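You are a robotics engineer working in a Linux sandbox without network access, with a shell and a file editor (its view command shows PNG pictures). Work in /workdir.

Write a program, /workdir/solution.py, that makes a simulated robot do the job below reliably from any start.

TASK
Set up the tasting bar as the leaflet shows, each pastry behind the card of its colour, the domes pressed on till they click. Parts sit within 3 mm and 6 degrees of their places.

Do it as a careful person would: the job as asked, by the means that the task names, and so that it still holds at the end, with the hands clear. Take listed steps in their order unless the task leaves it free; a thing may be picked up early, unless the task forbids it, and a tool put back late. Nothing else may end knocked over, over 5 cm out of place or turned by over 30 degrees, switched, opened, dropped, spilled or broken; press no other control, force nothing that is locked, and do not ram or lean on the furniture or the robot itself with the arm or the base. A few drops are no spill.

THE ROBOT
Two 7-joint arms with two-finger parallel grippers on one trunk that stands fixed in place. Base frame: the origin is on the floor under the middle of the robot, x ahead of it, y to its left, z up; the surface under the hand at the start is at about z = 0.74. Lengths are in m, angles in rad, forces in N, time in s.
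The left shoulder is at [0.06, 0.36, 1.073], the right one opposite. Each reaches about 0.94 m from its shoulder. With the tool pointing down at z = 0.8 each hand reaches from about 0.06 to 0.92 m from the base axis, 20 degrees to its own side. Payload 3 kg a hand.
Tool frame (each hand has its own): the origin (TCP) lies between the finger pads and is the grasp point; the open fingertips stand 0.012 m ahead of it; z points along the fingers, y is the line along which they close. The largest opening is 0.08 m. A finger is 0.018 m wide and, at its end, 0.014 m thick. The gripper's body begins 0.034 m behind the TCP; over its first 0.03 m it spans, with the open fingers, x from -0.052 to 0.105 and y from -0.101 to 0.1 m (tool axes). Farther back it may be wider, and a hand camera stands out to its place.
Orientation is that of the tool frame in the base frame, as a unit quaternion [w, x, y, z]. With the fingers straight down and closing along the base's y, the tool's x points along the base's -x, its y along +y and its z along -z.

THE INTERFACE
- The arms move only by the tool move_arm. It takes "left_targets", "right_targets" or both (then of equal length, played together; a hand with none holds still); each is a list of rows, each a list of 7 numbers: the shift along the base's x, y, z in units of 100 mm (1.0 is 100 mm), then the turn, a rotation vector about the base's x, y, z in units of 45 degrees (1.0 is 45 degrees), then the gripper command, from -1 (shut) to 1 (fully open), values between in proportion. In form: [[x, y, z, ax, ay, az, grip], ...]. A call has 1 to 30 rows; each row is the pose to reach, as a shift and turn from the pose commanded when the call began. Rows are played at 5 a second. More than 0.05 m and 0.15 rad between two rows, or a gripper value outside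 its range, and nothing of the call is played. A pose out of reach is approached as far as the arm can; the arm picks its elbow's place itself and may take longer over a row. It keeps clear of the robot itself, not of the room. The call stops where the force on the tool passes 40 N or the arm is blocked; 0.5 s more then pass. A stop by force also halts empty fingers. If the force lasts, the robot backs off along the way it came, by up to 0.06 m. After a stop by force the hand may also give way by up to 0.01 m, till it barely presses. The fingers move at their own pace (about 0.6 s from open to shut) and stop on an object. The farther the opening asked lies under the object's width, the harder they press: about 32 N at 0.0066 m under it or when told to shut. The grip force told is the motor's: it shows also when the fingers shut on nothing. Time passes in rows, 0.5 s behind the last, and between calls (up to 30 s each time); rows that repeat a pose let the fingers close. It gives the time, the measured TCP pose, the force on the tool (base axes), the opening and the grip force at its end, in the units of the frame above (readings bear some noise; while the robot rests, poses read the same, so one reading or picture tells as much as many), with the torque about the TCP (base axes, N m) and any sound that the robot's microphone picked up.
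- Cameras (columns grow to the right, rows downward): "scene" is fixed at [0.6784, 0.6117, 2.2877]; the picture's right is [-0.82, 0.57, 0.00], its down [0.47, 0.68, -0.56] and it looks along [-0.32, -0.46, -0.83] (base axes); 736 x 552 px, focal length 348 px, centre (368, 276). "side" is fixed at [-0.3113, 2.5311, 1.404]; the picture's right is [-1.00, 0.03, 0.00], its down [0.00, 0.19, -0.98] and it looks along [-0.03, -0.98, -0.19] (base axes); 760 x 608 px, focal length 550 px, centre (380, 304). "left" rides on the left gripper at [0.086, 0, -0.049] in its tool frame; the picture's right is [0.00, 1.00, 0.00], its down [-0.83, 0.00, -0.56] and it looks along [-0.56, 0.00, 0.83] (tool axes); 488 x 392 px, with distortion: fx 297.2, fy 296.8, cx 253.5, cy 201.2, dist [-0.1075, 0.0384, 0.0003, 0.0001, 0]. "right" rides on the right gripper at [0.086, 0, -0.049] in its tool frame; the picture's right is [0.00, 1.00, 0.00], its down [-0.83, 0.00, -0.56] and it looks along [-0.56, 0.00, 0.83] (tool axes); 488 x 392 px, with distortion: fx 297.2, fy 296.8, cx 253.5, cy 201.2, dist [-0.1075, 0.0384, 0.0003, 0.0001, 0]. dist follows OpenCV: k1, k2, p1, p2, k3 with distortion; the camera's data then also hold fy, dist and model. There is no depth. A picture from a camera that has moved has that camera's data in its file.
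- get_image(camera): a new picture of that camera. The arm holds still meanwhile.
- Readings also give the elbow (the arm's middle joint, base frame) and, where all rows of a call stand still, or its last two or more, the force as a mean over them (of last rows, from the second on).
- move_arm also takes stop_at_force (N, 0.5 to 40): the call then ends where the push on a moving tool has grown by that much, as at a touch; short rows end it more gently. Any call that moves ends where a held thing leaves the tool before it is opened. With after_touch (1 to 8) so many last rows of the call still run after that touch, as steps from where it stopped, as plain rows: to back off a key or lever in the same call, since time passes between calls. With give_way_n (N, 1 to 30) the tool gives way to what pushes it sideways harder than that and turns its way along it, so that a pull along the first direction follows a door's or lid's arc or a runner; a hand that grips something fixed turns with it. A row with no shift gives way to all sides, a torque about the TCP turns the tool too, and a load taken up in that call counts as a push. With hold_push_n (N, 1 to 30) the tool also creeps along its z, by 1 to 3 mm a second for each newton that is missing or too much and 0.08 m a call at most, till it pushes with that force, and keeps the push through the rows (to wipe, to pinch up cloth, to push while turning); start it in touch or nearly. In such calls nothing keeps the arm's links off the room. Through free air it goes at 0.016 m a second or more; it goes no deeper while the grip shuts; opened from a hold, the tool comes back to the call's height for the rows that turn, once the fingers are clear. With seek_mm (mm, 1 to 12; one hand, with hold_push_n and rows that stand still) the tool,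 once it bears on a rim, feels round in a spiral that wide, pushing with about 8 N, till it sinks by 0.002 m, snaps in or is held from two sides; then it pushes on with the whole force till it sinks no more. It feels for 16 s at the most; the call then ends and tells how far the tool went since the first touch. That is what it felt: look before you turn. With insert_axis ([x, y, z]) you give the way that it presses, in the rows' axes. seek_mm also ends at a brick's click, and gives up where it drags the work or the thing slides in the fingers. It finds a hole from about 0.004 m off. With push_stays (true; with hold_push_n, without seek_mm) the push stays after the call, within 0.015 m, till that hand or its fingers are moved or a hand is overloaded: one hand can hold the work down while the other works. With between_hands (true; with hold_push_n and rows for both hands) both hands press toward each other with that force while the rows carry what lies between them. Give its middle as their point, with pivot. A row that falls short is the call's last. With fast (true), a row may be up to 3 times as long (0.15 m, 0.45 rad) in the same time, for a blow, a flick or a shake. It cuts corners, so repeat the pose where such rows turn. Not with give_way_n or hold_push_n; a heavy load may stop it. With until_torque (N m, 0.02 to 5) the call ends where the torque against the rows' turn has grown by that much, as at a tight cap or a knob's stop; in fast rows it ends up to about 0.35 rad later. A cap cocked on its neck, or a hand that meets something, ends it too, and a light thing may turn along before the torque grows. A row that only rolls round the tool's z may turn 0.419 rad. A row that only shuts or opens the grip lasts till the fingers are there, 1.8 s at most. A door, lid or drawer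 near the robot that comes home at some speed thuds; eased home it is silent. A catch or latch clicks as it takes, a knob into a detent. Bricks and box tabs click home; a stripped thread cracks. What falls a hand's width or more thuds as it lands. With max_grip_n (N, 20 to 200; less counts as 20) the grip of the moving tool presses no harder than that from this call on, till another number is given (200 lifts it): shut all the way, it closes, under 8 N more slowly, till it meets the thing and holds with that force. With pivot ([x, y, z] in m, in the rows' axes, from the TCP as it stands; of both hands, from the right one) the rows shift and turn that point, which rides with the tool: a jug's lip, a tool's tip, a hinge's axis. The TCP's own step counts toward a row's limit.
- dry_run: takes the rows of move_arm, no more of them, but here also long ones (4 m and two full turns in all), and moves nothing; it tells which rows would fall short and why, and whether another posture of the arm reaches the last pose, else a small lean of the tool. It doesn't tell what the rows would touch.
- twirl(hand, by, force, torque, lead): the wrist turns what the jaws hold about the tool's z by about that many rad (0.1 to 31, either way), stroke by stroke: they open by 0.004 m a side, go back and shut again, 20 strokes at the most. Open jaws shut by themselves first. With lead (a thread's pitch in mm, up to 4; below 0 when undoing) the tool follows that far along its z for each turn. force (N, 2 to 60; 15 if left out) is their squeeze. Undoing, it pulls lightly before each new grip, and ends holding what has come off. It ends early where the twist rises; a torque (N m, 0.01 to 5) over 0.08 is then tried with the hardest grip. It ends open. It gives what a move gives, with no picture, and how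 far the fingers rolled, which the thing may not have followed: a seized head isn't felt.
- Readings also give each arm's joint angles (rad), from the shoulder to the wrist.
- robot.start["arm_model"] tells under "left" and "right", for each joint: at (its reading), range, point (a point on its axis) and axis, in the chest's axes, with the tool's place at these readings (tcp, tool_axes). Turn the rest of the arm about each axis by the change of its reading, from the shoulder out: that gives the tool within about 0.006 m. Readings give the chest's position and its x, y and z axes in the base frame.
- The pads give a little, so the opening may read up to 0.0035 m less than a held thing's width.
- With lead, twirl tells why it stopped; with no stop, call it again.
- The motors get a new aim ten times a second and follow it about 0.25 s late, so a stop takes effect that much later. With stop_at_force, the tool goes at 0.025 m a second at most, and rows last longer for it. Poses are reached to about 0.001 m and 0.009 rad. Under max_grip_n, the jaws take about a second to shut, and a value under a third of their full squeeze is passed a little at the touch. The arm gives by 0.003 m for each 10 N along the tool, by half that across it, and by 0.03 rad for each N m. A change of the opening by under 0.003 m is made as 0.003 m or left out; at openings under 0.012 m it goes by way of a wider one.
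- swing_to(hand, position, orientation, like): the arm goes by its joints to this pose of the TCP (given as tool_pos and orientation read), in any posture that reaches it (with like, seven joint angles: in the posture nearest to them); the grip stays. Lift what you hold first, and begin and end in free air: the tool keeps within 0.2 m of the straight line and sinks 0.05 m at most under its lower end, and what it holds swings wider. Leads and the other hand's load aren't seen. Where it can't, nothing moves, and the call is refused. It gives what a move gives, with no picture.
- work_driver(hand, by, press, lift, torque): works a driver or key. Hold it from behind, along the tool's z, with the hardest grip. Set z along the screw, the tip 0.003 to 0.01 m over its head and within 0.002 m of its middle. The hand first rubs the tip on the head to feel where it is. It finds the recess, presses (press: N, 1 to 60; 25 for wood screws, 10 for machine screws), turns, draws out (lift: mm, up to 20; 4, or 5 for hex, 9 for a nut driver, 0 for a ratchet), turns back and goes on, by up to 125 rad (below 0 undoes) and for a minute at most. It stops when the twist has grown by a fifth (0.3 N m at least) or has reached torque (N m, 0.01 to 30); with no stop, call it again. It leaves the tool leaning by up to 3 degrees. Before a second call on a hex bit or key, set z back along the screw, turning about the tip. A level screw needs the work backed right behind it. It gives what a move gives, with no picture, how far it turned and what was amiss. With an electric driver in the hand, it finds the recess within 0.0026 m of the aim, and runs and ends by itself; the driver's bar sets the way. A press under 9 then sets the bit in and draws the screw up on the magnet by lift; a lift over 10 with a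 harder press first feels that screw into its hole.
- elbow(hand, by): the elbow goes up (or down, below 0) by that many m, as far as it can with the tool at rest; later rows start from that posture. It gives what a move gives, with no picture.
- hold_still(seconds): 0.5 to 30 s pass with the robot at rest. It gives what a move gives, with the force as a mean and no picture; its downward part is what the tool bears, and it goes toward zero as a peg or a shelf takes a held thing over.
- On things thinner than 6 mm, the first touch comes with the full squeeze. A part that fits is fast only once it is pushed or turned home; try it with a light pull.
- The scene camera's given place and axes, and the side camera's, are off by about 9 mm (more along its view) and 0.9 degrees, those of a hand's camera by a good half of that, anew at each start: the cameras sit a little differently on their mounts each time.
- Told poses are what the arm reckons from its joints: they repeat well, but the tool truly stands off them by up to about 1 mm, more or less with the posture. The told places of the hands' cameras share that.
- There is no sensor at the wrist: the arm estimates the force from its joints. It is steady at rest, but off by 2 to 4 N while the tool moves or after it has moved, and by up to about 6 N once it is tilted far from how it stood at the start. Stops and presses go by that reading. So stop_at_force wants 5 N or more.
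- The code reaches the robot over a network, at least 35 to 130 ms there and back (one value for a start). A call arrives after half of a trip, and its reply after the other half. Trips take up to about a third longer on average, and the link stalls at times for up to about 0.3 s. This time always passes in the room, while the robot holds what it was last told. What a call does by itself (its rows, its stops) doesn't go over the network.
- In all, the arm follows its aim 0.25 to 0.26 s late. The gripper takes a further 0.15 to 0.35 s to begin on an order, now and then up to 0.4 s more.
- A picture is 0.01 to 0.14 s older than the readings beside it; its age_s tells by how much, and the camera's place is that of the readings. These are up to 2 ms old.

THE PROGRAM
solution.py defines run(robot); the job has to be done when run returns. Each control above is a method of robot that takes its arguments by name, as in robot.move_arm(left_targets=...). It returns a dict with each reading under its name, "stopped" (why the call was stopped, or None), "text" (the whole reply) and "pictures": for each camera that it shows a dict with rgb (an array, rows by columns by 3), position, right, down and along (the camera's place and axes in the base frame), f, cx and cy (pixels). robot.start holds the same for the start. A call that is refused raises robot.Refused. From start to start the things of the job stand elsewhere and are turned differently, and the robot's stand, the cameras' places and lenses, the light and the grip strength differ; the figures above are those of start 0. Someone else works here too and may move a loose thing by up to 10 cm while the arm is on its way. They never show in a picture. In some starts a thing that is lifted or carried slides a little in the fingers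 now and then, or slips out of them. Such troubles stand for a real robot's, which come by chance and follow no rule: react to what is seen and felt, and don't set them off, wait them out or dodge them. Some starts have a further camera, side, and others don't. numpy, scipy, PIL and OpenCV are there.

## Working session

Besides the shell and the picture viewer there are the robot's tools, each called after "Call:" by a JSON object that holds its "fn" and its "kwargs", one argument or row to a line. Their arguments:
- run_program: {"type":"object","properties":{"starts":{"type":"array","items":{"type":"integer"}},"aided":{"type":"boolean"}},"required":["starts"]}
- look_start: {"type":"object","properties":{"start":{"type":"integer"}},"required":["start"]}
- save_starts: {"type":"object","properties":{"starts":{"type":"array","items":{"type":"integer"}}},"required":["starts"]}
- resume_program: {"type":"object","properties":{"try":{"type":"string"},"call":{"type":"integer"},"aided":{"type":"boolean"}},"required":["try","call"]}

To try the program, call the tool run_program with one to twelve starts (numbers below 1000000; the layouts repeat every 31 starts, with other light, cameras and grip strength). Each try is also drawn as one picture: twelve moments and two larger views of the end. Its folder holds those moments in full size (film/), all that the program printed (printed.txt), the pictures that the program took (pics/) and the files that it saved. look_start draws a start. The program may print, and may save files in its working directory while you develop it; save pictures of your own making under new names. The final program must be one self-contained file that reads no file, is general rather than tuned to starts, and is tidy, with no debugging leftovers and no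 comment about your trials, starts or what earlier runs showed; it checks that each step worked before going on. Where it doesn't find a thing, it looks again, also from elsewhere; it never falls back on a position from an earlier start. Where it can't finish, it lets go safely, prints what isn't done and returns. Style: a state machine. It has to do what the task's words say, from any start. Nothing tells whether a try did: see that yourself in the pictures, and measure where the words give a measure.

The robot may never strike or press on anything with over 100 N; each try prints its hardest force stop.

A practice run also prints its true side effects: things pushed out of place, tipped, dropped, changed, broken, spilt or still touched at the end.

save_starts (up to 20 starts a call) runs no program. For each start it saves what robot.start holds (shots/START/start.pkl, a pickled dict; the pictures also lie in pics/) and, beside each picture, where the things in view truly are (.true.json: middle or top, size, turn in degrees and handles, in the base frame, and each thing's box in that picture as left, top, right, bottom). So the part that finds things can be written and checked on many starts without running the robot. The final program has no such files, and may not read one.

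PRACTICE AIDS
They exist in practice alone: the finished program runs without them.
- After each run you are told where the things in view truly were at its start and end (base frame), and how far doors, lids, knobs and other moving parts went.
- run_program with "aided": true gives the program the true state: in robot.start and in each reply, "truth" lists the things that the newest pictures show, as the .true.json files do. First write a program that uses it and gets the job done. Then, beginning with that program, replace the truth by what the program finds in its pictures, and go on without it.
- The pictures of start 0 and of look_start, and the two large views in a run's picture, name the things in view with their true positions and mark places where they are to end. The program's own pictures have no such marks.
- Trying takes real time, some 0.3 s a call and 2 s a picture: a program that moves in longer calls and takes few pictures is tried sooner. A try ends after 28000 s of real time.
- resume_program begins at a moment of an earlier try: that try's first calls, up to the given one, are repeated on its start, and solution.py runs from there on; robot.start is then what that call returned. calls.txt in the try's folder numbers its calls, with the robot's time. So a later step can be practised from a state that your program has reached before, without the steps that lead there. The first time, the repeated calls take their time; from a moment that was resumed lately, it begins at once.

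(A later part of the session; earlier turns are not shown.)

```bash
cd /workdir; cat dev/src/25_looks.py
```

```text
# ---------------------------------------------------------------- the loose parts
# Tints are (log red/green, log green/blue, log lightness) against the table top.

PASTRY_TINTS = {'green': (-0.35, 0.35, -0.29), 'yellow': (0.05, 0.51, 0.0),
                'purple': (0.18, -0.58, -0.24), 'brown': (0.18, 0.07, -0.68)}
GLAZE_TINT = (0.22, 0.34, -0.27)
OFF_TEAL, OFF_CLEAR = np.array([1.0, -0.6, -0.4]), np.array([2.4, 1.6, -4.0])
OFF_CARD = {'green': (1, -0.8, 0), 'yellow': (-0.3, -0.3, 1), 'purple': (0, 1, -0.8), 'brown': LIGHTER}
FLAVOUR_TESTS = {
    'green': lambda view: (view.red < -0.17) & (view.yellow > 0.15),
    'yellow': lambda view: (view.yellow > 0.42) & (np.abs(view.red - 0.04) < 0.12),
    'purple': lambda view: (view.yellow < -0.22) & (view.red > 0.0),
    'brown': lambda view: (view.red > 0.08) & (np.abs(view.yellow - 0.06) < 0.1) & (view.light < -0.45)}


def tint_colour(tint):
    log = np.array([tint[0], 0.0, -tint[1]])
    return np.exp(log - log.mean() + tint[2])


def is_white(view):
    return (view.red < -0.035) & (view.yellow < -0.03) & (view.red > -0.2) & (view.light > -0.6)


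def is_teal(view):
    return (view.red < -0.25) & (view.yellow < 0.08)


def is_black(view):
    return (view.light < -0.68) & (view.red < 0.07) | (view.light < -0.95) & (view.red < 0.15)


def is_brass(view):
    return (view.yellow > 0.25) & (view.red > -0.08) & (view.red < 0.15) & (view.light < -0.15)


def is_glaze(view):
    return (view.red > 0.13) & (view.yellow > 0.2) & (view.yellow < 0.5)


def is_dark_spot(view):
    return (view.light < cv2.blur(view.light, (31, 31)) - 0.15) & (view.red > 0.0) & (np.abs(view.yellow - 0.12) < 0.18)


def is_lying_brown(view):
    return (view.red - view.yellow > 0.07) & (view.red > 0.1) & (view.yellow > -0.08) & (view.light < -0.4)


def is_lying_black(view):
    return (view.light < -0.45) & (view.red < -0.07) & (view.yellow < -0.08)


def closed(mask, size=13):
    """The mask without specks, and with gaps like those of lettering filled."""
    mask = cv2.morphologyEx(mask.astype(np.uint8), cv2.MORPH_OPEN, np.ones((2, 2)))
    return cv2.morphologyEx(mask, cv2.MORPH_CLOSE, cv2.getStructuringElement(cv2.MORPH_ELLIPSE, (size, size))) > 0


def is_busy(view):
    return np.abs(view.light - cv2.blur(view.light, (13, 13))) > 0.1


def is_darker(view):
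    return view.light < cv2.blur(view.light, (13, 13)) - 0.04


def is_wood(view):
    return (view.red > -0.05) & (view.yellow > -0.06) & (view.light > -1.0)


# A grip: the opening to come with, the width that is held, the height of the fingertips over the part's lowest
# point, the tool's yaw to the part, the grasp point's shift from the middle along the tool's x, a cost, and the
# pitches of the tool that may be used, in degrees.
PITCHES = (0, 10, -10, 20, -20, 28, 35, 42, 48, -42, -48)
Grip = namedtuple('Grip', 'opening width tips yaw shift cost pitches', defaults=(0.0, 0.0, 0.0, PITCHES))

# A rest is a way to stand or lie on a level: the turn away from upright, and the grips that take the part from there.
Rest = namedtuple('Rest', 'turn grips')
UPRIGHT, TOP_AHEAD, FACE_UP, UPSIDE_DOWN = (0, 0, 0), (0, math.pi / 2, 0), (math.pi / 2, 0, 0), (0, math.pi, 0)
SKIM = 0.0012           # fingertips just over the level


def lying_grips(width, tips, places):
    """Grips across a round part that lies; the places are measured from its hub toward its top, the best first."""
    return [Grip(width + room, width, tips, yaw, -place * math.cos(yaw), 2.0 * rank + cost)
            for rank, place in enumerate(places) for yaw in (0.0, math.pi) for room, cost in ((0.02, 0.0), (0.01, 3.0))]


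# A mark tells a part's top from its bottom: points that pass a colour test, and the way they face, if only one.
Mark = namedtuple('Mark', 'test points normal', defaults=[(0, 0, 0)])


class Part:
    """A loose part of the bar. Its frame stands in the middle of its underside."""
    name = ''
    half, radius, height = (0.0, 0.0), 0.0, 0.0
    stands_at = 0.0         # its underside over the table where it is laid out
    seated_at = 0.0         # its underside over the table in its place on the board
    sunk = 0.0              # how deep it sits in that place
    drop = 0.0              # how far over that place it has to be let go
    yaw_step = 0.0          # of the search; 0 for round parts
    rests = ()              # upright first; each of the others is a step farther from it
    hub = 0.5               # the share of its height at which the middle of its colour lies
    spins = ()              # turns about the vertical that have to be tried, as its colour doesn't show them
    marks = ()
    probes = ()             # shifts along its x at which other edges may be taken for its ends
    leans = ()              # turns about its x at which it may be propped up and look as if it lay flat
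    play = 0.0              # how far off its place it may seem when it is in
    grip_force = 200.0
    is_soft = False         # a soft part is held between fingers that only just touch it
    stands_free = True      # it stays upright when it is set down on a level
    flip_cost = 0.0         # of setting it down with its back to the front

    def __init__(self, flavour=None):
        self.flavour = flavour
        self.frame = None   # None while it isn't known where it is
        self.seat = None    # its place on the board, once it is there
        self.offset = None  # from the middle of that place, as last seen
        self.is_askew = False   # it has to be stood up on the table before it can be gripped well

    def __str__(self):
        return f'{self.flavour} {self.name}' if self.flavour else self.name

    @property
    def headroom(self):
        """The height at which a hand passes over it, whichever way it may have fallen."""
        return TABLE_Z + max(self.height, 2 * self.half[0]) + 0.09

    def solids(self, frame):
        return [Solid(frame, self.half, self.radius, 0.0, self.height)]

    def middle(self, frame):
        return frame((0, 0, self.height / 2))

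    def lowest(self, frame):
        return min(solid.bounds[0][2] for solid in self.solids(frame))

    def extent(self, rest):
        """Half its size along the level's axes when it rests like this."""
        return np.abs(turn(rest.turn)) @ (*np.add(self.half, self.radius), self.height / 2)

    def resting(self, rest):
        """Its frame when it rests like this with its hub over the origin."""
        frame = Frame((0, 0, 0), turn(rest.turn)) @ Frame(-self.hub * self.height * UP)
        return Frame(-self.lowest(frame) * UP) @ frame

    def rests_near(self, frame):
        """The rest that is most like this frame, and those that are not much less so."""
        def upward(axes):
            x, y, z = axes[2]
            return np.array([abs(x), abs(y), z] if self.yaw_step else [math.hypot(x, y), z])

        likeness = np.array([upward(turn(rest.turn)) @ upward(frame.axes) for rest in self.rests])
        return [self.rests[i] for i in np.argsort(-likeness) if likeness[i] > likeness.max() - 0.6]

    def like(self, frame, other):
        """Of the frames in which the part looks the same as in this one, the one turned most like the other."""
        if self.yaw_step:
            return like(frame, other)
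        x, y, _ = other.axes[:, 0] @ frame.axes
        return frame.moved((0, 0, 0, 0, 0, math.atan2(y, x)))

    def turned_over(self, frame):
        return frame.moved((0, 0, self.height, 0, math.pi, 0))

    def has_colour(self, view):
        return self.patches()[0].test(view)

    def resting_patches(self, rest):
        x, y, z = self.extent(rest)
        radius = self.radius * (rest.turn != TOP_AHEAD)
        return self.patches() if rest.turn == UPRIGHT else [Patch(self.has_colour, z, (x - radius, y - radius), radius, 0.01)]

    def patches(self):
        """What shows of it from above when it stands upright."""
        raise NotImplementedError

    def outline(self, eye):
        raise NotImplementedError

    def held_outline(self, eye):
        return self.outline(eye)

    def lying_outline(self, eye):
        return self.outline(eye)

    def sunk_outline(self, eye):
        """What shows of the outline where the part sits in a well, a slot or a holder."""
        outline = self.outline(eye)
        return outline[outline[:, 2] > self.sunk]


class Cup(Part):
    name, radius, height, seated_at, sunk = 'cup', 0.026, 0.02, 0.022, 0.008
    rests, grip_force = [Rest(UPRIGHT, [Grip(0.068, 0.051, 0.011)])], 20.0
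    BODY = revolved([(0.0238, 0), (0.026, 0.003), (0.026, 0.0202)])

    def patches(self):
        return [Patch(is_white, 0.02, (0, 0), 0.026, 0.01)]

    def outline(self, eye):
        return self.rim_outline(eye) if unit(eye)[2] > 0.93 else silhouette(self.BODY, eye, 80, OFF_WHITE)

    @staticmethod
    def rim_outline(eye):
        """The edges of the rim, but not where they stand against the cup's own wall."""
        outer, inner = (edge_ring((0, 0, 0.0202), radius, 48, side * OFF_WHITE) for radius, side in ((0.0258, 1), (0.023, -1)))
        return np.vstack([outer[facing(outer, eye) < 0.2], inner[facing(inner, eye) > -0.2]])


class Pastry(Part):
    name, radius, height, stands_at, seated_at, sunk = 'pastry', 0.0195, 0.0244, 0.004, 0.0275, 0.0145
    drop, play, grip_force, is_soft = 0.0055, 0.003, 20.0, True
    rests = [Rest(UPRIGHT, [Grip(0.056, 0.0366, 0.011), Grip(0.046, 0.0366, 0.011, cost=1.0)]),
             Rest(TOP_AHEAD, lying_grips(0.0366, 0.004, (0.008, 0.0))
                  + [Grip(0.052, 0.0366, 0.011 + 0.0025 * k, yaw, 0.0, 4.0 * k, [0]) for k in range(3) for yaw in (0.0, math.pi)]),
             Rest(UPSIDE_DOWN, [Grip(0.054, 0.0366, 0.003)])]
    marks = [Mark(is_glaze, revolved([(0.005, height)], 8), UP)]
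    CENTRING = Rest(UPRIGHT, [Grip(0.052, 0.0382, 0.0165)])     # over the rim of its cup
    BODY = revolved([(0.0165, 0), (0.0191, 0.0042), (0.0191, 0.0202), (0.0143, 0.0244)])

    def patches(self):
        dough = FLAVOUR_TESTS[self.flavour]
        return [Patch(is_glaze, 0.024, (0, 0), 0.008, 0.008),
                Patch(lambda view: dough(view) | is_glaze(view), 0.022, (0, 0), 0.019, 0.008),
                Patch(lambda view: ~dough(view), 0.024, (0, 0), 0.009, 0.008)]

    def has_colour(self, view):
        dough = FLAVOUR_TESTS[self.flavour](view)
        return dough | is_glaze(view) & (cv2.blur(1.0 * dough, (35, 35)) > 0.3)

    def outline(self, eye, stretch=(1.0, 1.0, 1.0)):
        dough = tint_colour(PASTRY_TINTS[self.flavour])
        glaze = edge_ring((0, 0, self.height), 0.009, 50, unit(dough - tint_colour(GLAZE_TINT)))
        glaze[:, :3] *= stretch
        body = silhouette(self.BODY * stretch, eye, 50, unit(dough.mean() - dough))
        return np.vstack([glaze, body]) if unit(eye - self.height * UP)[2] > 0.2 else body

    def held_outline(self, eye):
        return self.outline(eye, (1.0, 0.94, 1.03))


class Dome(Part):
    name, radius, height, seated_at, sunk = 'dome', 0.0295, 0.04, 0.038, 0.005
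    hub, spins = 0.85, np.arange(20, 360, 20) * DEG
    # Tipped over, it lies on its knob and shoulder. It is taken by its skirt and set on its rim, from where it drops upright.
    rests = [Rest(UPRIGHT, [Grip(0.04, 0.0145, 0.029)]), Rest((0, 42 * DEG, 0), []),
             Rest((0, 133 * DEG, 0), [Grip(0.076, 0.056, 0.021, math.pi, -0.0175, pitches=(-35, -38))] + lying_grips(0.056, 0.021, [-0.022]))]
    SHELL = revolved([(0.029, 0), (0.029, 0.005), (0.0255, 0.018), (0.019, 0.025)])
    KNOB = revolved([(0.0074, 0.03), (0.0074, 0.039), (0.0065, 0.04)])
    STEM = revolved([(0.005, 0.0254)])

    def solids(self, frame):
        return [Solid(frame, self.half, self.radius, 0.0, 0.025), Solid(frame, self.half, 0.0075, 0.025, self.height)]

    @property
    def grip_force(self):
        return 20.0 if self.is_askew else Part.grip_force

    def lowest(self, frame):
        return frame(np.vstack([self.SHELL, self.KNOB]))[:, 2].min()

    def patches(self):
        return self.resting_patches(self.rests[0])

    def resting_patches(self, rest):
        return [Patch(is_teal, self.resting(rest)(0.035 * UP)[2], (0, 0), 0.008, 0.008)]

    def outline(self, eye):
        knob = silhouette(self.KNOB, eye, 60, OFF_TEAL)
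        return knob[(knob[:, 2] > 0.0301) | (knob[:, 3:5] @ unit(eye[:2]) < 0.3 * np.linalg.norm(knob[:, 3:5], axis=1))]

    def held_outline(self, eye):
        outline = silhouette(np.vstack([self.KNOB, self.STEM]), eye, 200, OFF_TEAL)
        return outline[(outline[:, 2] > 0.039) | (outline[:, 2] < 0.0255)]

    def lying_outline(self, eye):
        shell = silhouette(self.SHELL, eye, 60, OFF_CLEAR)
        shell[:, 6:9] *= 3
        return np.vstack([silhouette(np.vstack([self.KNOB, self.STEM]), eye, 80, OFF_TEAL), shell])


class Card(Part):
    name, half, height, stands_at, seated_at, sunk = 'card', (0.025, 0.0015), 0.036, 0.0105, 0.018, 0.012
    yaw_step, play, grip_force, stands_free = 10 * DEG, 0.003, 20.0, False
    rests = [Rest(UPRIGHT, [Grip(0.064, 0.05, 0.0155, 90 * DEG)]),
             Rest(FACE_UP, [Grip(0.062, 0.05, SKIM, -90 * DEG, -0.014, pitches=(56, 63, 70))]
                  + [Grip(width + 0.01, width, SKIM, (yaw + flip) * DEG, side * reach, 1.0 + 4 * abs(side), PITCHES[:5 if side else None])
                     for width, reach, yaw in ((0.05, 0.019, 90), (0.036, 0.025, 0)) for flip in (0, 180) for side in (0, 0.6, -0.6, 1, -1)])]
    marks = [Mark(is_busy, corners(np.linspace(-0.012, 0.012, 12), [0], (0.024, 0.026, 0.028)))]
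    leans = (-45 * DEG, 45 * DEG)
    SHEET = corners((-0.025, 0.025), (-0.0015, 0.0015), (0, 0.036))
    LETTERING = (0.0191, 0.0306)

    @property
    def flip_cost(self):
        return 0.0 if self.is_askew else 20.0

    def patches(self):
        test = is_dark_spot if self.flavour == 'brown' else FLAVOUR_TESTS[self.flavour]
        return [Patch(test, 0.032, (0.023, 0), 0.003, 0.012)]

    def has_colour(self, view):
        return closed((is_lying_brown if self.flavour == 'brown' else FLAVOUR_TESTS[self.flavour])(view), 25)

    def outline(self, eye):
        """Its edges, but not beside the lettering, which would be taken for them; and the foot and top of the lettering."""
        edges = silhouette(self.SHEET, eye, 120, np.array(OFF_CARD[self.flavour]))
        edges = edges[np.abs(edges[:, 2] - np.mean(self.LETTERING)) > 0.0075]
        x, off_letters = (0.01, LIGHTER) if self.flavour == 'yellow' else (0.017, -LIGHTER)
        y = math.copysign(self.half[1], eye[1])
        lines = [edge_line((-x, y, z), (x, y, z), side * UP, 25, off_letters, 3.0) for side, z in zip((-1, 1), self.LETTERING)]
        return np.vstack([edges] + lines * bool(abs(unit(eye - self.height * UP)[1]) > 0.25))


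class Pot(Part):
    name, radius, height, seated_at, sunk = 'toothpick pot', 0.017, 0.066, 0.016, 0.014
    rests = [Rest(UPRIGHT, [Grip(0.056, 0.033, 0.031)]),
             Rest(TOP_AHEAD, lying_grips(0.033, SKIM, (0.005, -0.012))),
             Rest(UPSIDE_DOWN, [Grip(0.056, 0.033, 0.025)])]
    marks = [Mark(lambda view: is_brass(view) & ~is_busy(view), revolved([(0.008, 0.006)], 8)),
             Mark(is_busy, revolved([(0.004, 0.053), (0.008, 0.056)], 12), UP)]
    BODY = revolved([(0.0153, 0), (0.0168, 0.002), (0.0168, 0.046)])

    def solids(self, frame):
        return [Solid(frame, self.half, self.radius, low, high) for low, high in ((0.046, self.height), (0.0, 0.046))]

    def patches(self):
        return [Patch(is_brass, z, (0, 0), 0.016, 0.01) for z in (0.018, 0.034)]

    def has_colour(self, view):
        return closed((view.yellow - view.red > 0.13) & (view.red > -0.1))

    def outline(self, eye, redder=0.0):
        return silhouette(self.BODY, eye, 80, np.array([redder, -1.0 - redder, 1.0]))

    def held_outline(self, eye):
        outline = self.outline(eye, 0.6)
        return outline[outline[:, 2] < 0.0455]

    def sunk_outline(self, eye):
        outline = self.outline(eye, 1.2)
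        return outline[outline[:, 2] > self.sunk]


class Rod(Part):
    name, radius, height, stands_at, seated_at, sunk = 'rod', 0.008, 0.131, 0.008, 0.014, 0.016
    rests = [Rest(UPRIGHT, [Grip(0.04, 0.015, 0.093)]), Rest(TOP_AHEAD, lying_grips(0.015, SKIM, (0.035, 0.046, 0.02, 0.0, -0.025)))]
    SHAFT = revolved([(0.0077, 0.017), (0.0077, 0.1185)])
    FOOT = revolved([(0.0037, 0), (0.0047, 0.001), (0.0047, 0.017)])

    def solids(self, frame):
        return [Solid(frame, self.half, 0.0047, 0.0, self.height), Solid(frame, self.half, self.radius, 0.017, 0.119)]

    def patches(self):
        return [Patch(is_black, z, (0, 0), 0.007, 0.008) for z in (0.03, 0.065, 0.1)]

    def has_colour(self, view):
        return is_lying_black(view)

    def outline(self, eye):
        return silhouette(self.SHAFT, eye, 120, LIGHTER)

    def lying_outline(self, eye):
        pin = silhouette(self.FOOT, eye, 40, LIGHTER)
        return np.vstack([self.outline(eye), pin[pin[:, 2] < 0.012]])

    def held_outline(self, eye):
        shaft, pin = silhouette(self.SHAFT, eye, 240, LIGHTER), silhouette(self.FOOT, eye, 50, LIGHTER)
        return np.vstack([shaft[(shaft[:, 2] < 0.03) & (np.abs(shaft[:, 5]) < 0.4)], pin[pin[:, 2] < 0.01]])


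class Sign(Part):
    name, half, height, seated_at, sunk, yaw_step = 'sign', (0.12, 0.009), 0.045, 0.13, 0.015, 4 * DEG
    play = 0.002
    rests = [Rest(UPRIGHT, [Grip(opening, 0.018, tips, shift=shift, cost=cost + 20 * shift)
                            for opening, tips, cost in ((0.04, 0.025, 0.0), (0.028, 0.029, 2.0), (0.026, 0.033, 9.0))
                            for shift in (0.046, 0.055, 0.064, 0.073)]),
             Rest(TOP_AHEAD, [Grip(0.04, 0.018, 0.208, math.pi, -0.006)]),
             Rest(FACE_UP, [Grip(0.064, 0.045, SKIM, yaw, shift, cost) for yaw in (0, math.pi)
                            for shift, cost in ((-0.095, 0.0), (0.0, 3.0))]),
             Rest(UPSIDE_DOWN, [Grip(0.04, 0.018, 0.018, yaw, -0.102) for yaw in (0, math.pi)])]
    marks = [Mark(is_darker, corners((0.0115, 0.0125), [-0.009], np.linspace(0.016, 0.03, 8)), (0, -1, 0))]    # between its two words
    probes = (-0.006, -0.004, -0.002, 0.002, 0.004, 0.006)
    BLOCK = corners((-0.12, 0.12), (-0.009, 0.009), (0, 0.045))

    def patches(self):
        return [Patch(is_teal, 0.04, (0.12, 0.009), 0, 0.015)]

    def has_colour(self, view):
        return closed(is_teal(view), 25)

    def outline(self, eye):
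        brinks = [edge_line((x, -0.007, self.height), (x, 0.007, self.height), unit((x, 0, 0)), 12, OFF_TEAL)
                  for x in (-0.12, 0.12) if eye[0] / x > 1 and eye[2] > 2 * self.height]
        return np.vstack([silhouette(self.BLOCK, eye, 240, OFF_TEAL), *brinks])

    def lying_outline(self, eye):
        face = self.BLOCK[self.BLOCK[:, 1] * eye[1] > 0]
        return silhouette(face, eye, 240, OFF_TEAL) if abs(unit(eye)[1]) > 0.5 else self.outline(eye)

    def sunk_outline(self, eye):
        return self.outline(eye)


class Seat:
    """A place on the board, and the places that have to be filled before it."""
    cost = 0.0

    def __init__(self, kind, x, y, flavour=None, needs=()):
        self.kind, self.flavour, self.needs = kind, flavour, needs
        self.frame = upright((x, y, kind.seated_at))
        self.depth = kind.sunk - kind.drop      # how far the part is brought in before it is let go

    def __str__(self):
        return str(self.kind(self.flavour))

    def takes(self, part):
        return isinstance(part, self.kind) and part.flavour == self.flavour

    def release_frame(self, board):
        return board @ self.frame @ Frame(self.kind.drop * UP)


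class Spot:
    """A place off the board where a part can be set down for a while."""

    def __init__(self, frame, depth=0.0, cost=0.0):
        self.frame, self.depth, self.cost = frame, depth, cost

    def release_frame(self, board):
        return self.frame


def list_seats():
    """The places in the order of the leaflet's steps."""
    cups = [Seat(Cup, x, WELL_Y) for x in WELL_X]
    pastries = [Seat(Pastry, x, WELL_Y, flavour, [cup]) for x, flavour, cup in zip(WELL_X, FLAVOURS, cups)]
    domes = [Seat(Dome, x, WELL_Y, needs=[pastry]) for x, pastry in zip(WELL_X, pastries)]
    cards = [Seat(Card, x, SLOT_Y, flavour) for x, flavour in zip(WELL_X, FLAVOURS)]
    rods = [Seat(Rod, x, HOLE_Y) for x in HOLE_X]
    return cups + pastries + domes + cards + [Seat(Pot, POT_WELL_X, WELL_Y)] + rods + [Seat(Sign, 0.0, HOLE_Y, needs=rods)]
```

```bash
cd /workdir; grep -n "rays\|on_level" dev/src/*.py; grep -l "on_level\|\.rays(" dev/*.py tmp/*.py | head -30
```

```text
dev/src/10_view.py:91:    def rays(self, pixels):
dev/src/10_view.py:97:    def on_level(self, pixels, z):
dev/src/10_view.py:98:        d = self.rays(pixels)
dev/src/30_scene.py:156:        rays = points[:, None] + unit(view.place - points)[:, None] * np.arange(0, 0.12, 0.006)[:, None]
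dev/src/30_scene.py:157:        low, high = rays.min(axis=(0, 1)), rays.max(axis=(0, 1))
dev/src/30_scene.py:159:        gaps = {solid: solid.distance(rays) for solid in others.solids(but=part)
dev/final_052.py
dev/geo.py
tmp/lib.py
```

```bash
cd /workdir; cat dev/src/30_scene.py
```

```text
# ---------------------------------------------------------------- where everything is

Holder = namedtuple('Holder', 'kind row_length half height')
HOLDERS = (Holder(Pastry, 0.18, (0.135, 0.036), 0.009), Holder(Card, 0.24, (0.165, 0.016), 0.023), Holder(Rod, 0.07, (0.057, 0.018), 0.025))
HOLDER_TOP = 0.0235     # of the rack and the stand
LEAST_MERIT, SURE_SHARE = 0.3, 0.7
SEAT_TOLERANCE = 0.004
LEDGES = corners((-0.186, 0.186), (-0.046, 0.046), [BOARD_TOP])
LEVEL = 5 * DEG         # a part that leans more than this is not standing


class Scene:
    """What is known about the things on the table."""

    def __init__(self):
        self.board = self.leaflet = None
        self.holders = {}
        self.seats = list_seats()
        self.parts = ([Sign(), Pot()] + [Cup() for _ in WELL_X] + [Pastry(flavour) for flavour in FLAVOURS]
                      + [Dome() for _ in WELL_X] + [Rod() for _ in HOLE_X] + [Card(flavour) for flavour in FLAVOURS])
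        self.area = None        # the polygon round the parts as they were laid out, which is surely on the table
        self.mistaken = []      # (part, its middle) where the hand did not find it

    # ---- the board

    def move_board(self, frame):
        self.board = frame
        for part in self.parts:
            if part.seat:
                self.put(part, part.seat, part.offset)

    def put(self, part, seat, offset):
        part.seat, part.frame, part.offset = seat, self.board @ seat.frame, offset

    def is_filled(self, seat):
        return any(part.seat is seat for part in self.parts)

    def is_covered(self, seat):
        return any(seat in part.seat.needs for part in self.parts if part.seat)

    def below(self, part):
        """The seats that such a part is put on top of."""
        return {seat for own in self.seats if own.takes(part) for need in own.needs for seat in (need, *need.needs)}

    def open_seats(self):
        return [seat for seat in self.seats if not self.is_filled(seat) and all(map(self.is_filled, seat.needs))]

    def on_board(self, place):
        return bool(np.all(np.abs(self.board.local(place)[:2]) < BOARD_HALF))

    def measure_board(self, view, board, seat, load):
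        """Fits the board to one view, most exactly at this seat; the load's solids hide a part of it."""
        view = view.without([*load, *self.part_solids()])
        return fit_body([view], board_outline, board, (0.002, 0.002, 0.001, 0, 0, 0.004), about=board @ seat.frame)

    def centre_on_cup(self, view, board, seat):
        """The board shifted so that this seat lies in the middle of its cup, which has some play in its well."""
        nominal = upright(board((*seat.frame.origin[:2], Cup.seated_at)))
        fit = fit_body([view], Cup.rim_outline, nominal, (0.001, 0.001, 0, 0, 0, 0), (6, 3, 2))
        shift = fit.frame.origin - nominal.origin
        return Frame(shift) @ board if fit.share > 0.45 and fit.count > 18 and np.linalg.norm(shift) < 0.0025 else board

    def find_in_seat(self, view, board, part, seat):
        """The fit of a part in its seat, and how far it is off the middle; for a pastry, off the middle of its cup."""
        fit = self.measure(part, [view], board @ seat.frame)
        if isinstance(part, Pastry):
            board = self.centre_on_cup(view, board, seat)
        return fit, fit.frame.origin - board(seat.frame.origin)

    def find_board_again(self, views):
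        views = [view.without(self.part_solids()) for view in views]
        guesses = [self.board] + [like(found, self.board) for found in [spot_board(views)] if found]
        fits = [fit_body(views, board_outline, guess, (0.01, 0.01, 0, 0, 0, 0.05), (6, 3, 2)) for guess in guesses]
        self.move_board(max(fits, key=lambda fit: fit.count).frame)

    # ---- what is in the way

    def furniture(self):
        """The board, the leaflet with its stand, and the tray, rack and stand that the parts are laid out in."""
        solids = [Solid(self.board, BOARD_HALF, 0.0, 0.0, BOARD_TOP), *self.holders.values()] if self.board else []
        if self.leaflet:
            sheet = self.leaflet.moved((0, 0, 0.004, -LEAFLET_LEAN, 0, 0)).moved((0, 0.05, 0, 0, 0, 0))
            solids.append(Solid(sheet, (LEAFLET_HALF, 0.05), 0.002, 0.0, LEAFLET_LENGTH))
        return solids

    def part_solids(self, but=None):
        return [solid for part in self.parts if part.frame and part is not but for solid in part.solids(part.frame)]

    def solids(self, but=None):
        return self.furniture() + self.part_solids(but)

    def lacking(self, parts):
        """The scene as it would be without these parts."""
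        scene = copy.copy(self)
        scene.parts = [part for part in self.parts if part not in parts]
        return scene

    def note_holders(self):
        """Infers each holder from the ends of the row of parts that stand in it."""
        for holder in HOLDERS:
            places = [part.frame.origin for part in self.parts if isinstance(part, holder.kind) and part.frame
                      and not part.is_askew and abs(part.frame.origin[2] - TABLE_Z - part.stands_at) < 0.001]
            for a, b in itertools.combinations(places, 2):
                if abs(apart(a, b) - holder.row_length) < 0.008 and holder not in self.holders:
                    frame = upright((*(a + b)[:2] / 2, TABLE_Z), math.atan2(b[1] - a[1], b[0] - a[0]))
                    self.holders[holder] = Solid(frame, holder.half, 0.0, 0.0, holder.height)

    def nearness(self, place):
        """1 within the parts' area, and less the farther out of it this place is."""
        inside = 0.0 if self.area is None else cv2.pointPolygonTest(self.area, (place[0], place[1]), True)
        return math.exp(-(min(0.0, inside) / 0.25) ** 2)

    def fallback_spots(self, part):
        """Where the part can be put back: where it is now, or elsewhere on the table."""
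        home = [Spot(part.frame, part.sunk * is_sunk(part.frame))]
        others = self.free_spots(part, part.rests_near(part.frame)[0], 3)[:6]
        return others + home if part.is_askew or self.on_board(part.frame.origin) else home + others

    def free_spots(self, part, rest, count=8):
        """Spots for this rest on the table, within the parts' area, as far from all else as can be.

        A small part may also go on a corner of the board, where a leaning hand has room below it.
        """
        grid = np.array([p for p in corners(np.arange(*WORK_X, 0.02), np.arange(*WORK_Y, 0.02), [TABLE_Z])
                         if self.nearness(p) == 1 and apart(p, (0, 0)) < 0.75])
        size, others = max(part.extent(rest)[:2]), self.part_solids(but=part)
        room = np.min([solid.distance(grid + 0.008 * UP) for solid in self.furniture() + others], axis=0) - size
        places = []
        while len(places) < count and room.max() > 0.035:
            best = grid[np.argmax(room)]
            places.append((Frame(best), 100 * max(0.0, 0.13 - room.max())))
            room[np.linalg.norm(grid - best, axis=1) < 0.07] = 0.0
        places += [(self.board @ Frame(ledge), 8.0) for ledge in LEDGES
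                   if size < 0.026 and all(solid.distance(self.board(ledge + 0.01 * UP)) > size for solid in others)]
        yaws = np.arange(4) * 90 * DEG if rest.turn in (TOP_AHEAD, FACE_UP) else np.arange(4 if part.yaw_step else 1) * 45 * DEG
        return [Spot(place @ upright((0, 0, 0), yaw) @ part.resting(rest), cost=cost) for place, cost in places for yaw in yaws]

    def ways_out(self, part):
        """Straight ways, each a row of shifts, on which the part can slide over the table till it is clear of all else."""
        shell, solids, ways = load_balls(part, part.frame), self.solids(but=part), []
        for angle in self.board.yaw + np.arange(0, 360, 15) * DEG:
            way = np.outer(np.arange(0, 0.3, 0.01), (math.cos(angle), math.sin(angle), 0))
            gaps = np.min([solid.distance(shell[:, :3] + way[:, None]) - shell[:, 3] for solid in solids], axis=(0, 2))
            end = np.argmax(gaps > 0.07)
            if end and gaps[:end].min() > min(0.0, gaps[0]) - 0.002 and self.nearness(part.frame.origin + way[end]) > 0.8:
                ways.append(way[:end + 1])
        return ways

    # ---- finding parts

    def clear_of(self, view, part, frame):
        """The view without the other things that stand between the camera and a part at this frame."""
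        points = np.unique(np.vstack([solid.hull for solid in part.solids(frame)]), axis=0)
        rays = points[:, None] + unit(view.place - points)[:, None] * np.arange(0, 0.12, 0.006)[:, None]
        low, high = rays.min(axis=(0, 1)), rays.max(axis=(0, 1))
        others = self.lacking([other for other in self.parts if isinstance(other, Dome) or other.seat in self.below(part)])
        gaps = {solid: solid.distance(rays) for solid in others.solids(but=part)
                if np.all(solid.bounds[0] < high) and np.all(solid.bounds[1] > low)}
        return view.without([solid for solid, gap in gaps.items() if np.any(gap[gap[:, 0] > 0.002] < 0)])

    def measure(self, part, views, frame, reaches=(8, 4, 2), may_turn=True, rise=0.0, lean=0.0):
        """Fits a part near this frame to the nearest views that show it, with this slack in height and lean."""
        line = frame(corners(np.array([0, -0.7, 0.7]) * part.half[0], [0], [0.6 * part.height]))
        near = sorted((view for view in views if view.inside(view.project(line)).any()),
                      key=lambda view: np.linalg.norm(view.place - line[0]))
        near = [self.clear_of(view, part, frame) for view in near[:4]]
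        if not near:
            return Fit(frame, 0.0, 0, 0)
        slack = (0.01, 0.01, rise, lean, lean, may_turn * (10 * DEG if frame.tilt > 45 * DEG else part.yaw_step))
        shape = part.sunk_outline if stands_raised(frame) else part.lying_outline if frame.tilt > 45 * DEG else part.outline
        fit = fit_body(near, shape, frame, slack, reaches, Frame(part.middle(frame)))
        starts = [fit.frame @ Frame((shift, 0, 0)) for shift in part.probes if fit.share > LEAST_MERIT]
        return max([fit] + [fit_body(near, shape, start, slack, (3, 2), Frame(part.middle(start))) for start in starts],
                   key=lambda fit: fit.count)

    def could_stand(self, part, frame):
        """Whether the part could be at this frame: not inside the board, and clear of the other known things."""
        if self.on_board(part.middle(frame)) and part.middle(frame)[2] < TABLE_Z + BOARD_TOP:
            return False
        if is_sunk(frame) and self.furniture()[0].distance(frame.origin) < 0 and not any(
                apart(self.board(seat.frame.origin), frame.origin) < 0.012 for seat in self.seats):
            return False
        others = self.lacking([other for other in self.parts if other.seat in self.below(part)]).part_solids(but=part)
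        if self.leaflet:
            others.append(Solid(self.leaflet.moved((0, 0.2, 0, 0, 0, 0)), (LEAFLET_HALF, 0.2), 0.0, 0.0, 1.0))
        return all(solid.distance(part.middle(frame)) > min(0.6 * part.radius + 0.002, 0.4 * part.height) for solid in others)

    def has_floor(self, place):
        """Whether the table, the board or a holder could bear something at this place and height."""
        return (self.on_board(place) == (place[2] > TABLE_Z + 0.012)
                or any(solid.distance(place) < 0.002 for solid in self.holders.values()))

    def touches_others(self, part, frame):
        shell = load_balls(part, frame)
        return any(np.min(solid.distance(shell[:, :3]) - shell[:, 3]) < 0.002 for solid in self.solids(but=part))

    def is_borne(self, part, frame):
        """Whether a part at this frame reaches down to the table or touches something else."""
        height = part.lowest(frame) - TABLE_Z
        return -0.006 < height and (height < 0.005 or self.touches_others(part, frame))

    def candidates(self, part, views, level, window=None):
        """Where such parts may stand on this level: (merit, frame), best first."""
        spotted = [(score, frame) for score, frame in spot(views, part.patches(), level, window, 0.002, part.yaw_step, 0.15, 24)
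                   if self.could_stand(part, frame) and (window or self.has_floor(frame.origin))]
        found = []
        for score, frame in spotted[:8]:
            fit = self.measure(part, views, frame)
            if fit.count > 12:
                trust = 1.0 if window else self.trust(part, views, frame)
                found.append((fit.share * math.sqrt(score) * trust, like(fit.frame, FACING_ROBOT)))
        return sorted(found, key=lambda entry: -entry[0])

    def measure_fallen(self, part, views, frame):
        """Fits a part that rests about at this frame, either way up; flat, unless it fits clearly better leaning on something."""
        def doubt(found):
            is_flat, depth = abs(part.lowest(found) - part.lowest(frame)) < 1e-5, TABLE_Z - 0.001 - part.lowest(found)
            return 0.0 if is_flat else (0.08 if self.touches_others(part, found) else 0.2) + 40 * max(0.0, depth)

        def best_fit(start):
            middle = Frame(part.height / 2 * UP)
            props = [Frame(0.01 * UP) @ start @ middle.moved((0, 0, 0, lean, 0, 0)) @ middle.inverse() for lean in part.leans]
            hub = Frame(start(part.hub * part.height * UP))
            spun = [upright(hub.origin, spin) @ hub.inverse() @ start for spin in part.spins if start.tilt > 90 * DEG]
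            fits = [self.measure(part, views, guess, (12, 6, 3, 2)) for guess in [start] + spun]
            fits += [self.measure(part, views, guess, (16, 12, 8, 4, 2), True, 0.01, 15 * DEG) for guess in [start] + props]
            return max((fit._replace(share=fit.share - doubt(fit.frame)) for fit in fits), key=lambda fit: fit.share)

        ways_up = [best_fit(frame)]
        if len(part.rests) > 1 and ways_up[0].share > LEAST_MERIT:
            ways_up.append(best_fit(part.turned_over(ways_up[0].frame)))
        return max(ways_up, key=lambda fit: fit.share + sum(mark_evidence(views, mark, fit.frame) for mark in part.marks))

    def fallen_candidates(self, part, views):
        """Where such parts may lie or lean: (merit, frame)."""
        def bare(level):
            return [view.without(solid for solid in others if solid.bounds[1][2] > level + 0.013) for view in views]

        found, others = [], self.part_solids()
        for rest, level in itertools.product([rest for rest in part.rests if rest.grips], TABLE_Z + np.array([0, 0.02, BOARD_TOP, 0.052])):
            yaw_step = part.yaw_step or (rest.turn == TOP_AHEAD) * 6 * DEG
            spotted = spot(bare(level), part.resting_patches(rest), level, None, 0.003, yaw_step, 0.2, 40)
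            for _, place in sorted(spotted, key=lambda entry: -entry[0] * self.nearness(entry[1].origin))[:5]:
                frame, share, *_ = self.measure_fallen(part, views, place @ part.resting(rest))
                if share > 0.35 and self.is_borne(part, frame) and self.could_stand(part, frame):
                    fill = colour_fill([self.clear_of(view, part, frame) for view in bare(part.lowest(frame) + 0.003)], part, frame)
                    found.append((share * min(1.0, share / SURE_SHARE) * fill * self.trust(part, views, frame), frame))
        return found

    def trust(self, part, views, frame):
        """From 0 to 1: how little speaks against a part at this frame, far from where it was known to be."""
        place = part.middle(frame)
        doubts = sum(math.exp(-np.sum((old - place) ** 2) / 0.012 ** 2) for other, old in self.mistaken if str(other) == str(part))
        return (self.nearness(place) * on_table(views, upright((*place[:2], TABLE_Z)))
                * min(1.0, 1 + sum(mark_evidence(views, mark, frame) for mark in part.marks)) * 0.9 ** (doubts ** 2))

    def is_hidden(self, part, view):
        """Whether this view can't tell where the part is: it is too flat, or too little of a fallen part shows in it."""
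        ends = view.project(part.frame(corners((-part.half[0], part.half[0]), [0], [part.height / 2])))
        return view.frame.axes[2, 2] > -0.3 or part.is_askew and (
            not view.inside(ends).any() or self.measure(part, [view], part.frame, (2,)).seen < 40)

    def find_near(self, part, views, frame, reach):
        """The frame of the part if it stands within reach of this frame and on its level, else None."""
        fit = self.measure(part, views, frame)
        is_there = fit.count > 25 and apart(fit.frame.origin, frame.origin) < 0.005
        if is_there and fit.share > SURE_SHARE:
            return fit.frame
        if frame.tilt > LEVEL:
            fit = self.measure(part, views, frame, (20, 12, 6, 3, 2))
            return fit.frame if fit.share > 0.35 and fit.count > 20 and apart(fit.frame.origin, frame.origin) < reach else None
        found = self.candidates(part, views, frame.origin[2], (frame.origin, reach + part.radius + max(part.half) + 0.02))
        found = [(merit / (1 + apart(at.origin, frame.origin) / 0.05), at) for merit, at in found + [(is_there * fit.share ** 2, fit.frame)]
                 if merit > LEAST_MERIT and apart(at.origin, frame.origin) < reach]
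        return like(max(found, key=lambda entry: entry[0])[1], frame) if found else None

    def find_again(self, part, view):
        """The frame of a known part as far as this view tells it; None if the part has gone."""
        return part.frame if self.is_hidden(part, view) else self.find_near(part, [view], part.frame, 0.015)

    def review(self, views):
        """Measures the known parts again and forgets those that are not there any more."""
        for part in self.parts:
            if part.seat and not self.is_covered(part.seat):
                fit = self.measure(part, views, part.frame, (4, 2))
                if seat_evidence(views, part, fit) < 0.25 or apart(fit.frame.origin, part.frame.origin) > 2 * SEAT_TOLERANCE:
                    part.seat = part.frame = None
            elif part.frame and not part.seat:
                part.frame = self.find_near(part, views, part.frame, 0.015)

    def find_missing(self, views, everywhere, least_merit=LEAST_MERIT):
        """Looks for every part whose place isn't known: where such parts are laid out, or on every level."""
        for _, group in itertools.groupby([part for part in self.parts if not part.frame], key=str):
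            group = list(group)
            first = group[0]
            heights = {first.stands_at: 1.0}
            if everywhere:
                levels = [0.0, HOLDER_TOP, BOARD_TOP, first.seated_at + first.sunk] + [first.seated_at] * (first.name != 'dome')
                heights = dict.fromkeys(levels, 0.9) | heights
            found = [(merit * weight, frame) for height, weight in heights.items()
                     for merit, frame in self.candidates(first, views, TABLE_Z + height)]
            if everywhere:
                found += [(0.8 * merit, frame) for merit, frame in self.fallen_candidates(first, views)]
            for merit, frame in sorted(found, key=lambda entry: -entry[0]):
                if group and merit > least_merit and self.could_stand(group[0], frame):
                    self.note_found(group.pop(0), frame)
        self.note_holders()
        if self.area is None:
            places = [self.board.origin] + [part.frame.origin for part in self.parts if part.frame]
            self.area = cv2.convexHull(np.array([place[:2] for place in places], np.float32))

    def note_found(self, part, frame):
        part.frame = frame = upright(frame.origin, frame.yaw) if frame.tilt < LEVEL else frame
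        part.is_askew = frame.tilt > LEVEL or is_sunk(frame) and self.on_board(frame.origin)
        for seat in self.open_seats():
            offset = frame.origin - self.board(seat.frame.origin)
            is_down = frame.tilt < LEVEL and abs(offset[2]) < 0.35 * part.sunk
            if seat.takes(part) and is_down and apart(offset, (0, 0)) < SEAT_TOLERANCE + part.play:
                self.put(part, seat, offset)


FACING_ROBOT = upright((0, 0, 0), -90 * DEG)


def stands_raised(frame):
    return frame.tilt < LEVEL and frame.origin[2] > TABLE_Z + 0.006


def is_sunk(frame):
    """Whether a part at this frame stands in a holder or in the board rather than on a level."""
    return stands_raised(frame) and abs(frame.origin[2] - TABLE_Z - BOARD_TOP) > 0.001


def colour_shares(views, part, frame):
    """The share of a part at this frame that shows its colour, in each of the nearest views that have enough of it."""
    hull = part.solids(frame)[-1].hull
    if is_sunk(frame):
        hull = np.maximum(hull, (-math.inf, -math.inf, frame.origin[2] + part.sunk))
    points, shares = np.vstack([hull.mean(axis=0) + scale * (hull - hull.mean(axis=0)) for scale in (0.3, 0.6, 0.8)]), []
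    for view in sorted(views, key=lambda view: np.linalg.norm(view.place - frame.origin)):
        pixels = view.project(points)
        seen = view.sees(pixels)
        if seen.mean() > 0.4 and len(shares) < 5:
            shares.append(sample(part.has_colour(view).astype(np.float32), pixels[seen]).mean())
    return shares


def colour_fill(views, part, frame):
    """From 0 to 1: how well the part's colour fills this frame; 0 if it is seen only once."""
    shares = colour_shares(views, part, frame)
    return float(np.clip(2 * np.mean(shares) - 0.8, 0, 1)) if len(shares) > 1 else 0.0


def seat_evidence(views, part, fit):
    """From 0 to 1: how surely a part is in its seat. A card's outline also fits the empty slot, so its colour counts too."""
    return math.sqrt(fit.share * np.mean(colour_shares(views, part, fit.frame) or [0.0])) if isinstance(part, Card) else fit.share


def mark_evidence(views, mark, frame):
    """How clearly the views show the mark of a part at this frame; below zero if they show that it isn't there."""
    votes, weights = 0.0, 1e-9
    for view in views if mark else ():
        front = frame.moved((0, 0, 0, 0, 0, math.pi * (frame.local(view.place)[1] > 0)))
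        eye, pixels = front.local(view.place), view.project(front(mark.points))
        if view.sees(pixels).all() and (not np.any(mark.normal) or unit(eye) @ mark.normal > 0.25):
            votes += (sample(mark.test(view).astype(np.float32), pixels).mean() - 0.35) / (eye @ eye)
            weights += 1 / (eye @ eye)
    return votes / weights


def on_table(views, frame):
    """From 0 to 1: how surely this place is seen from several sides with wood, not the floor, round it."""
    ring = frame(edge_ring((0, 0, 0), 0.06, 24, LIGHTER)[:, :3])
    votes = [sample(is_wood(view).astype(np.float32), pixels)[view.sees(pixels)]
             for view in views for pixels in [view.project(ring)]]
    sides = sum(len(vote) > 12 for vote in votes)
    return min(1.0, np.concatenate(votes).mean() / 0.65) * (1.0 if sides > 1 else 0.8) if sides else 0.0


def measure_held(view, part, held, least_share, may_slide):
    """Fits a part in the fingers, where it was last seen at `held`; it may have slid up or down since.

    A flat part may also lean or be turned a little; that is believed if more than the least share fits.
    """
    def fit(down):
        slack = (0.0003 if down else 0.0007, 0.0003, 0.0015 if down else 0.0, 0, DEG + 0.2 * part.yaw_step, 0.1 * part.yaw_step)
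        return fit_body([view], part.held_outline, Frame(-down * UP) @ before, slack, (4, 2) if down else (7, 4, 2), about=level)

    before, level = view.tool @ held, upright(view.tool.origin, tool_pose(view.tool, 0.0)[3])
    stayed = fit(0.0)
    slid = max((fit(0.003 * steps) for steps in (-2, -1, 1, 2, 3, 4, 5, 6, 7, 8)), key=lambda fit: fit.share)
    if may_slide and slid.share > max(0.6, stayed.share + 0.2) and slid.count > 20:
        return slid._replace(frame=Frame((slid.frame.origin - before.origin) * UP) @ before)
    return stayed if part.yaw_step and stayed.share > least_share else stayed._replace(frame=before)
```

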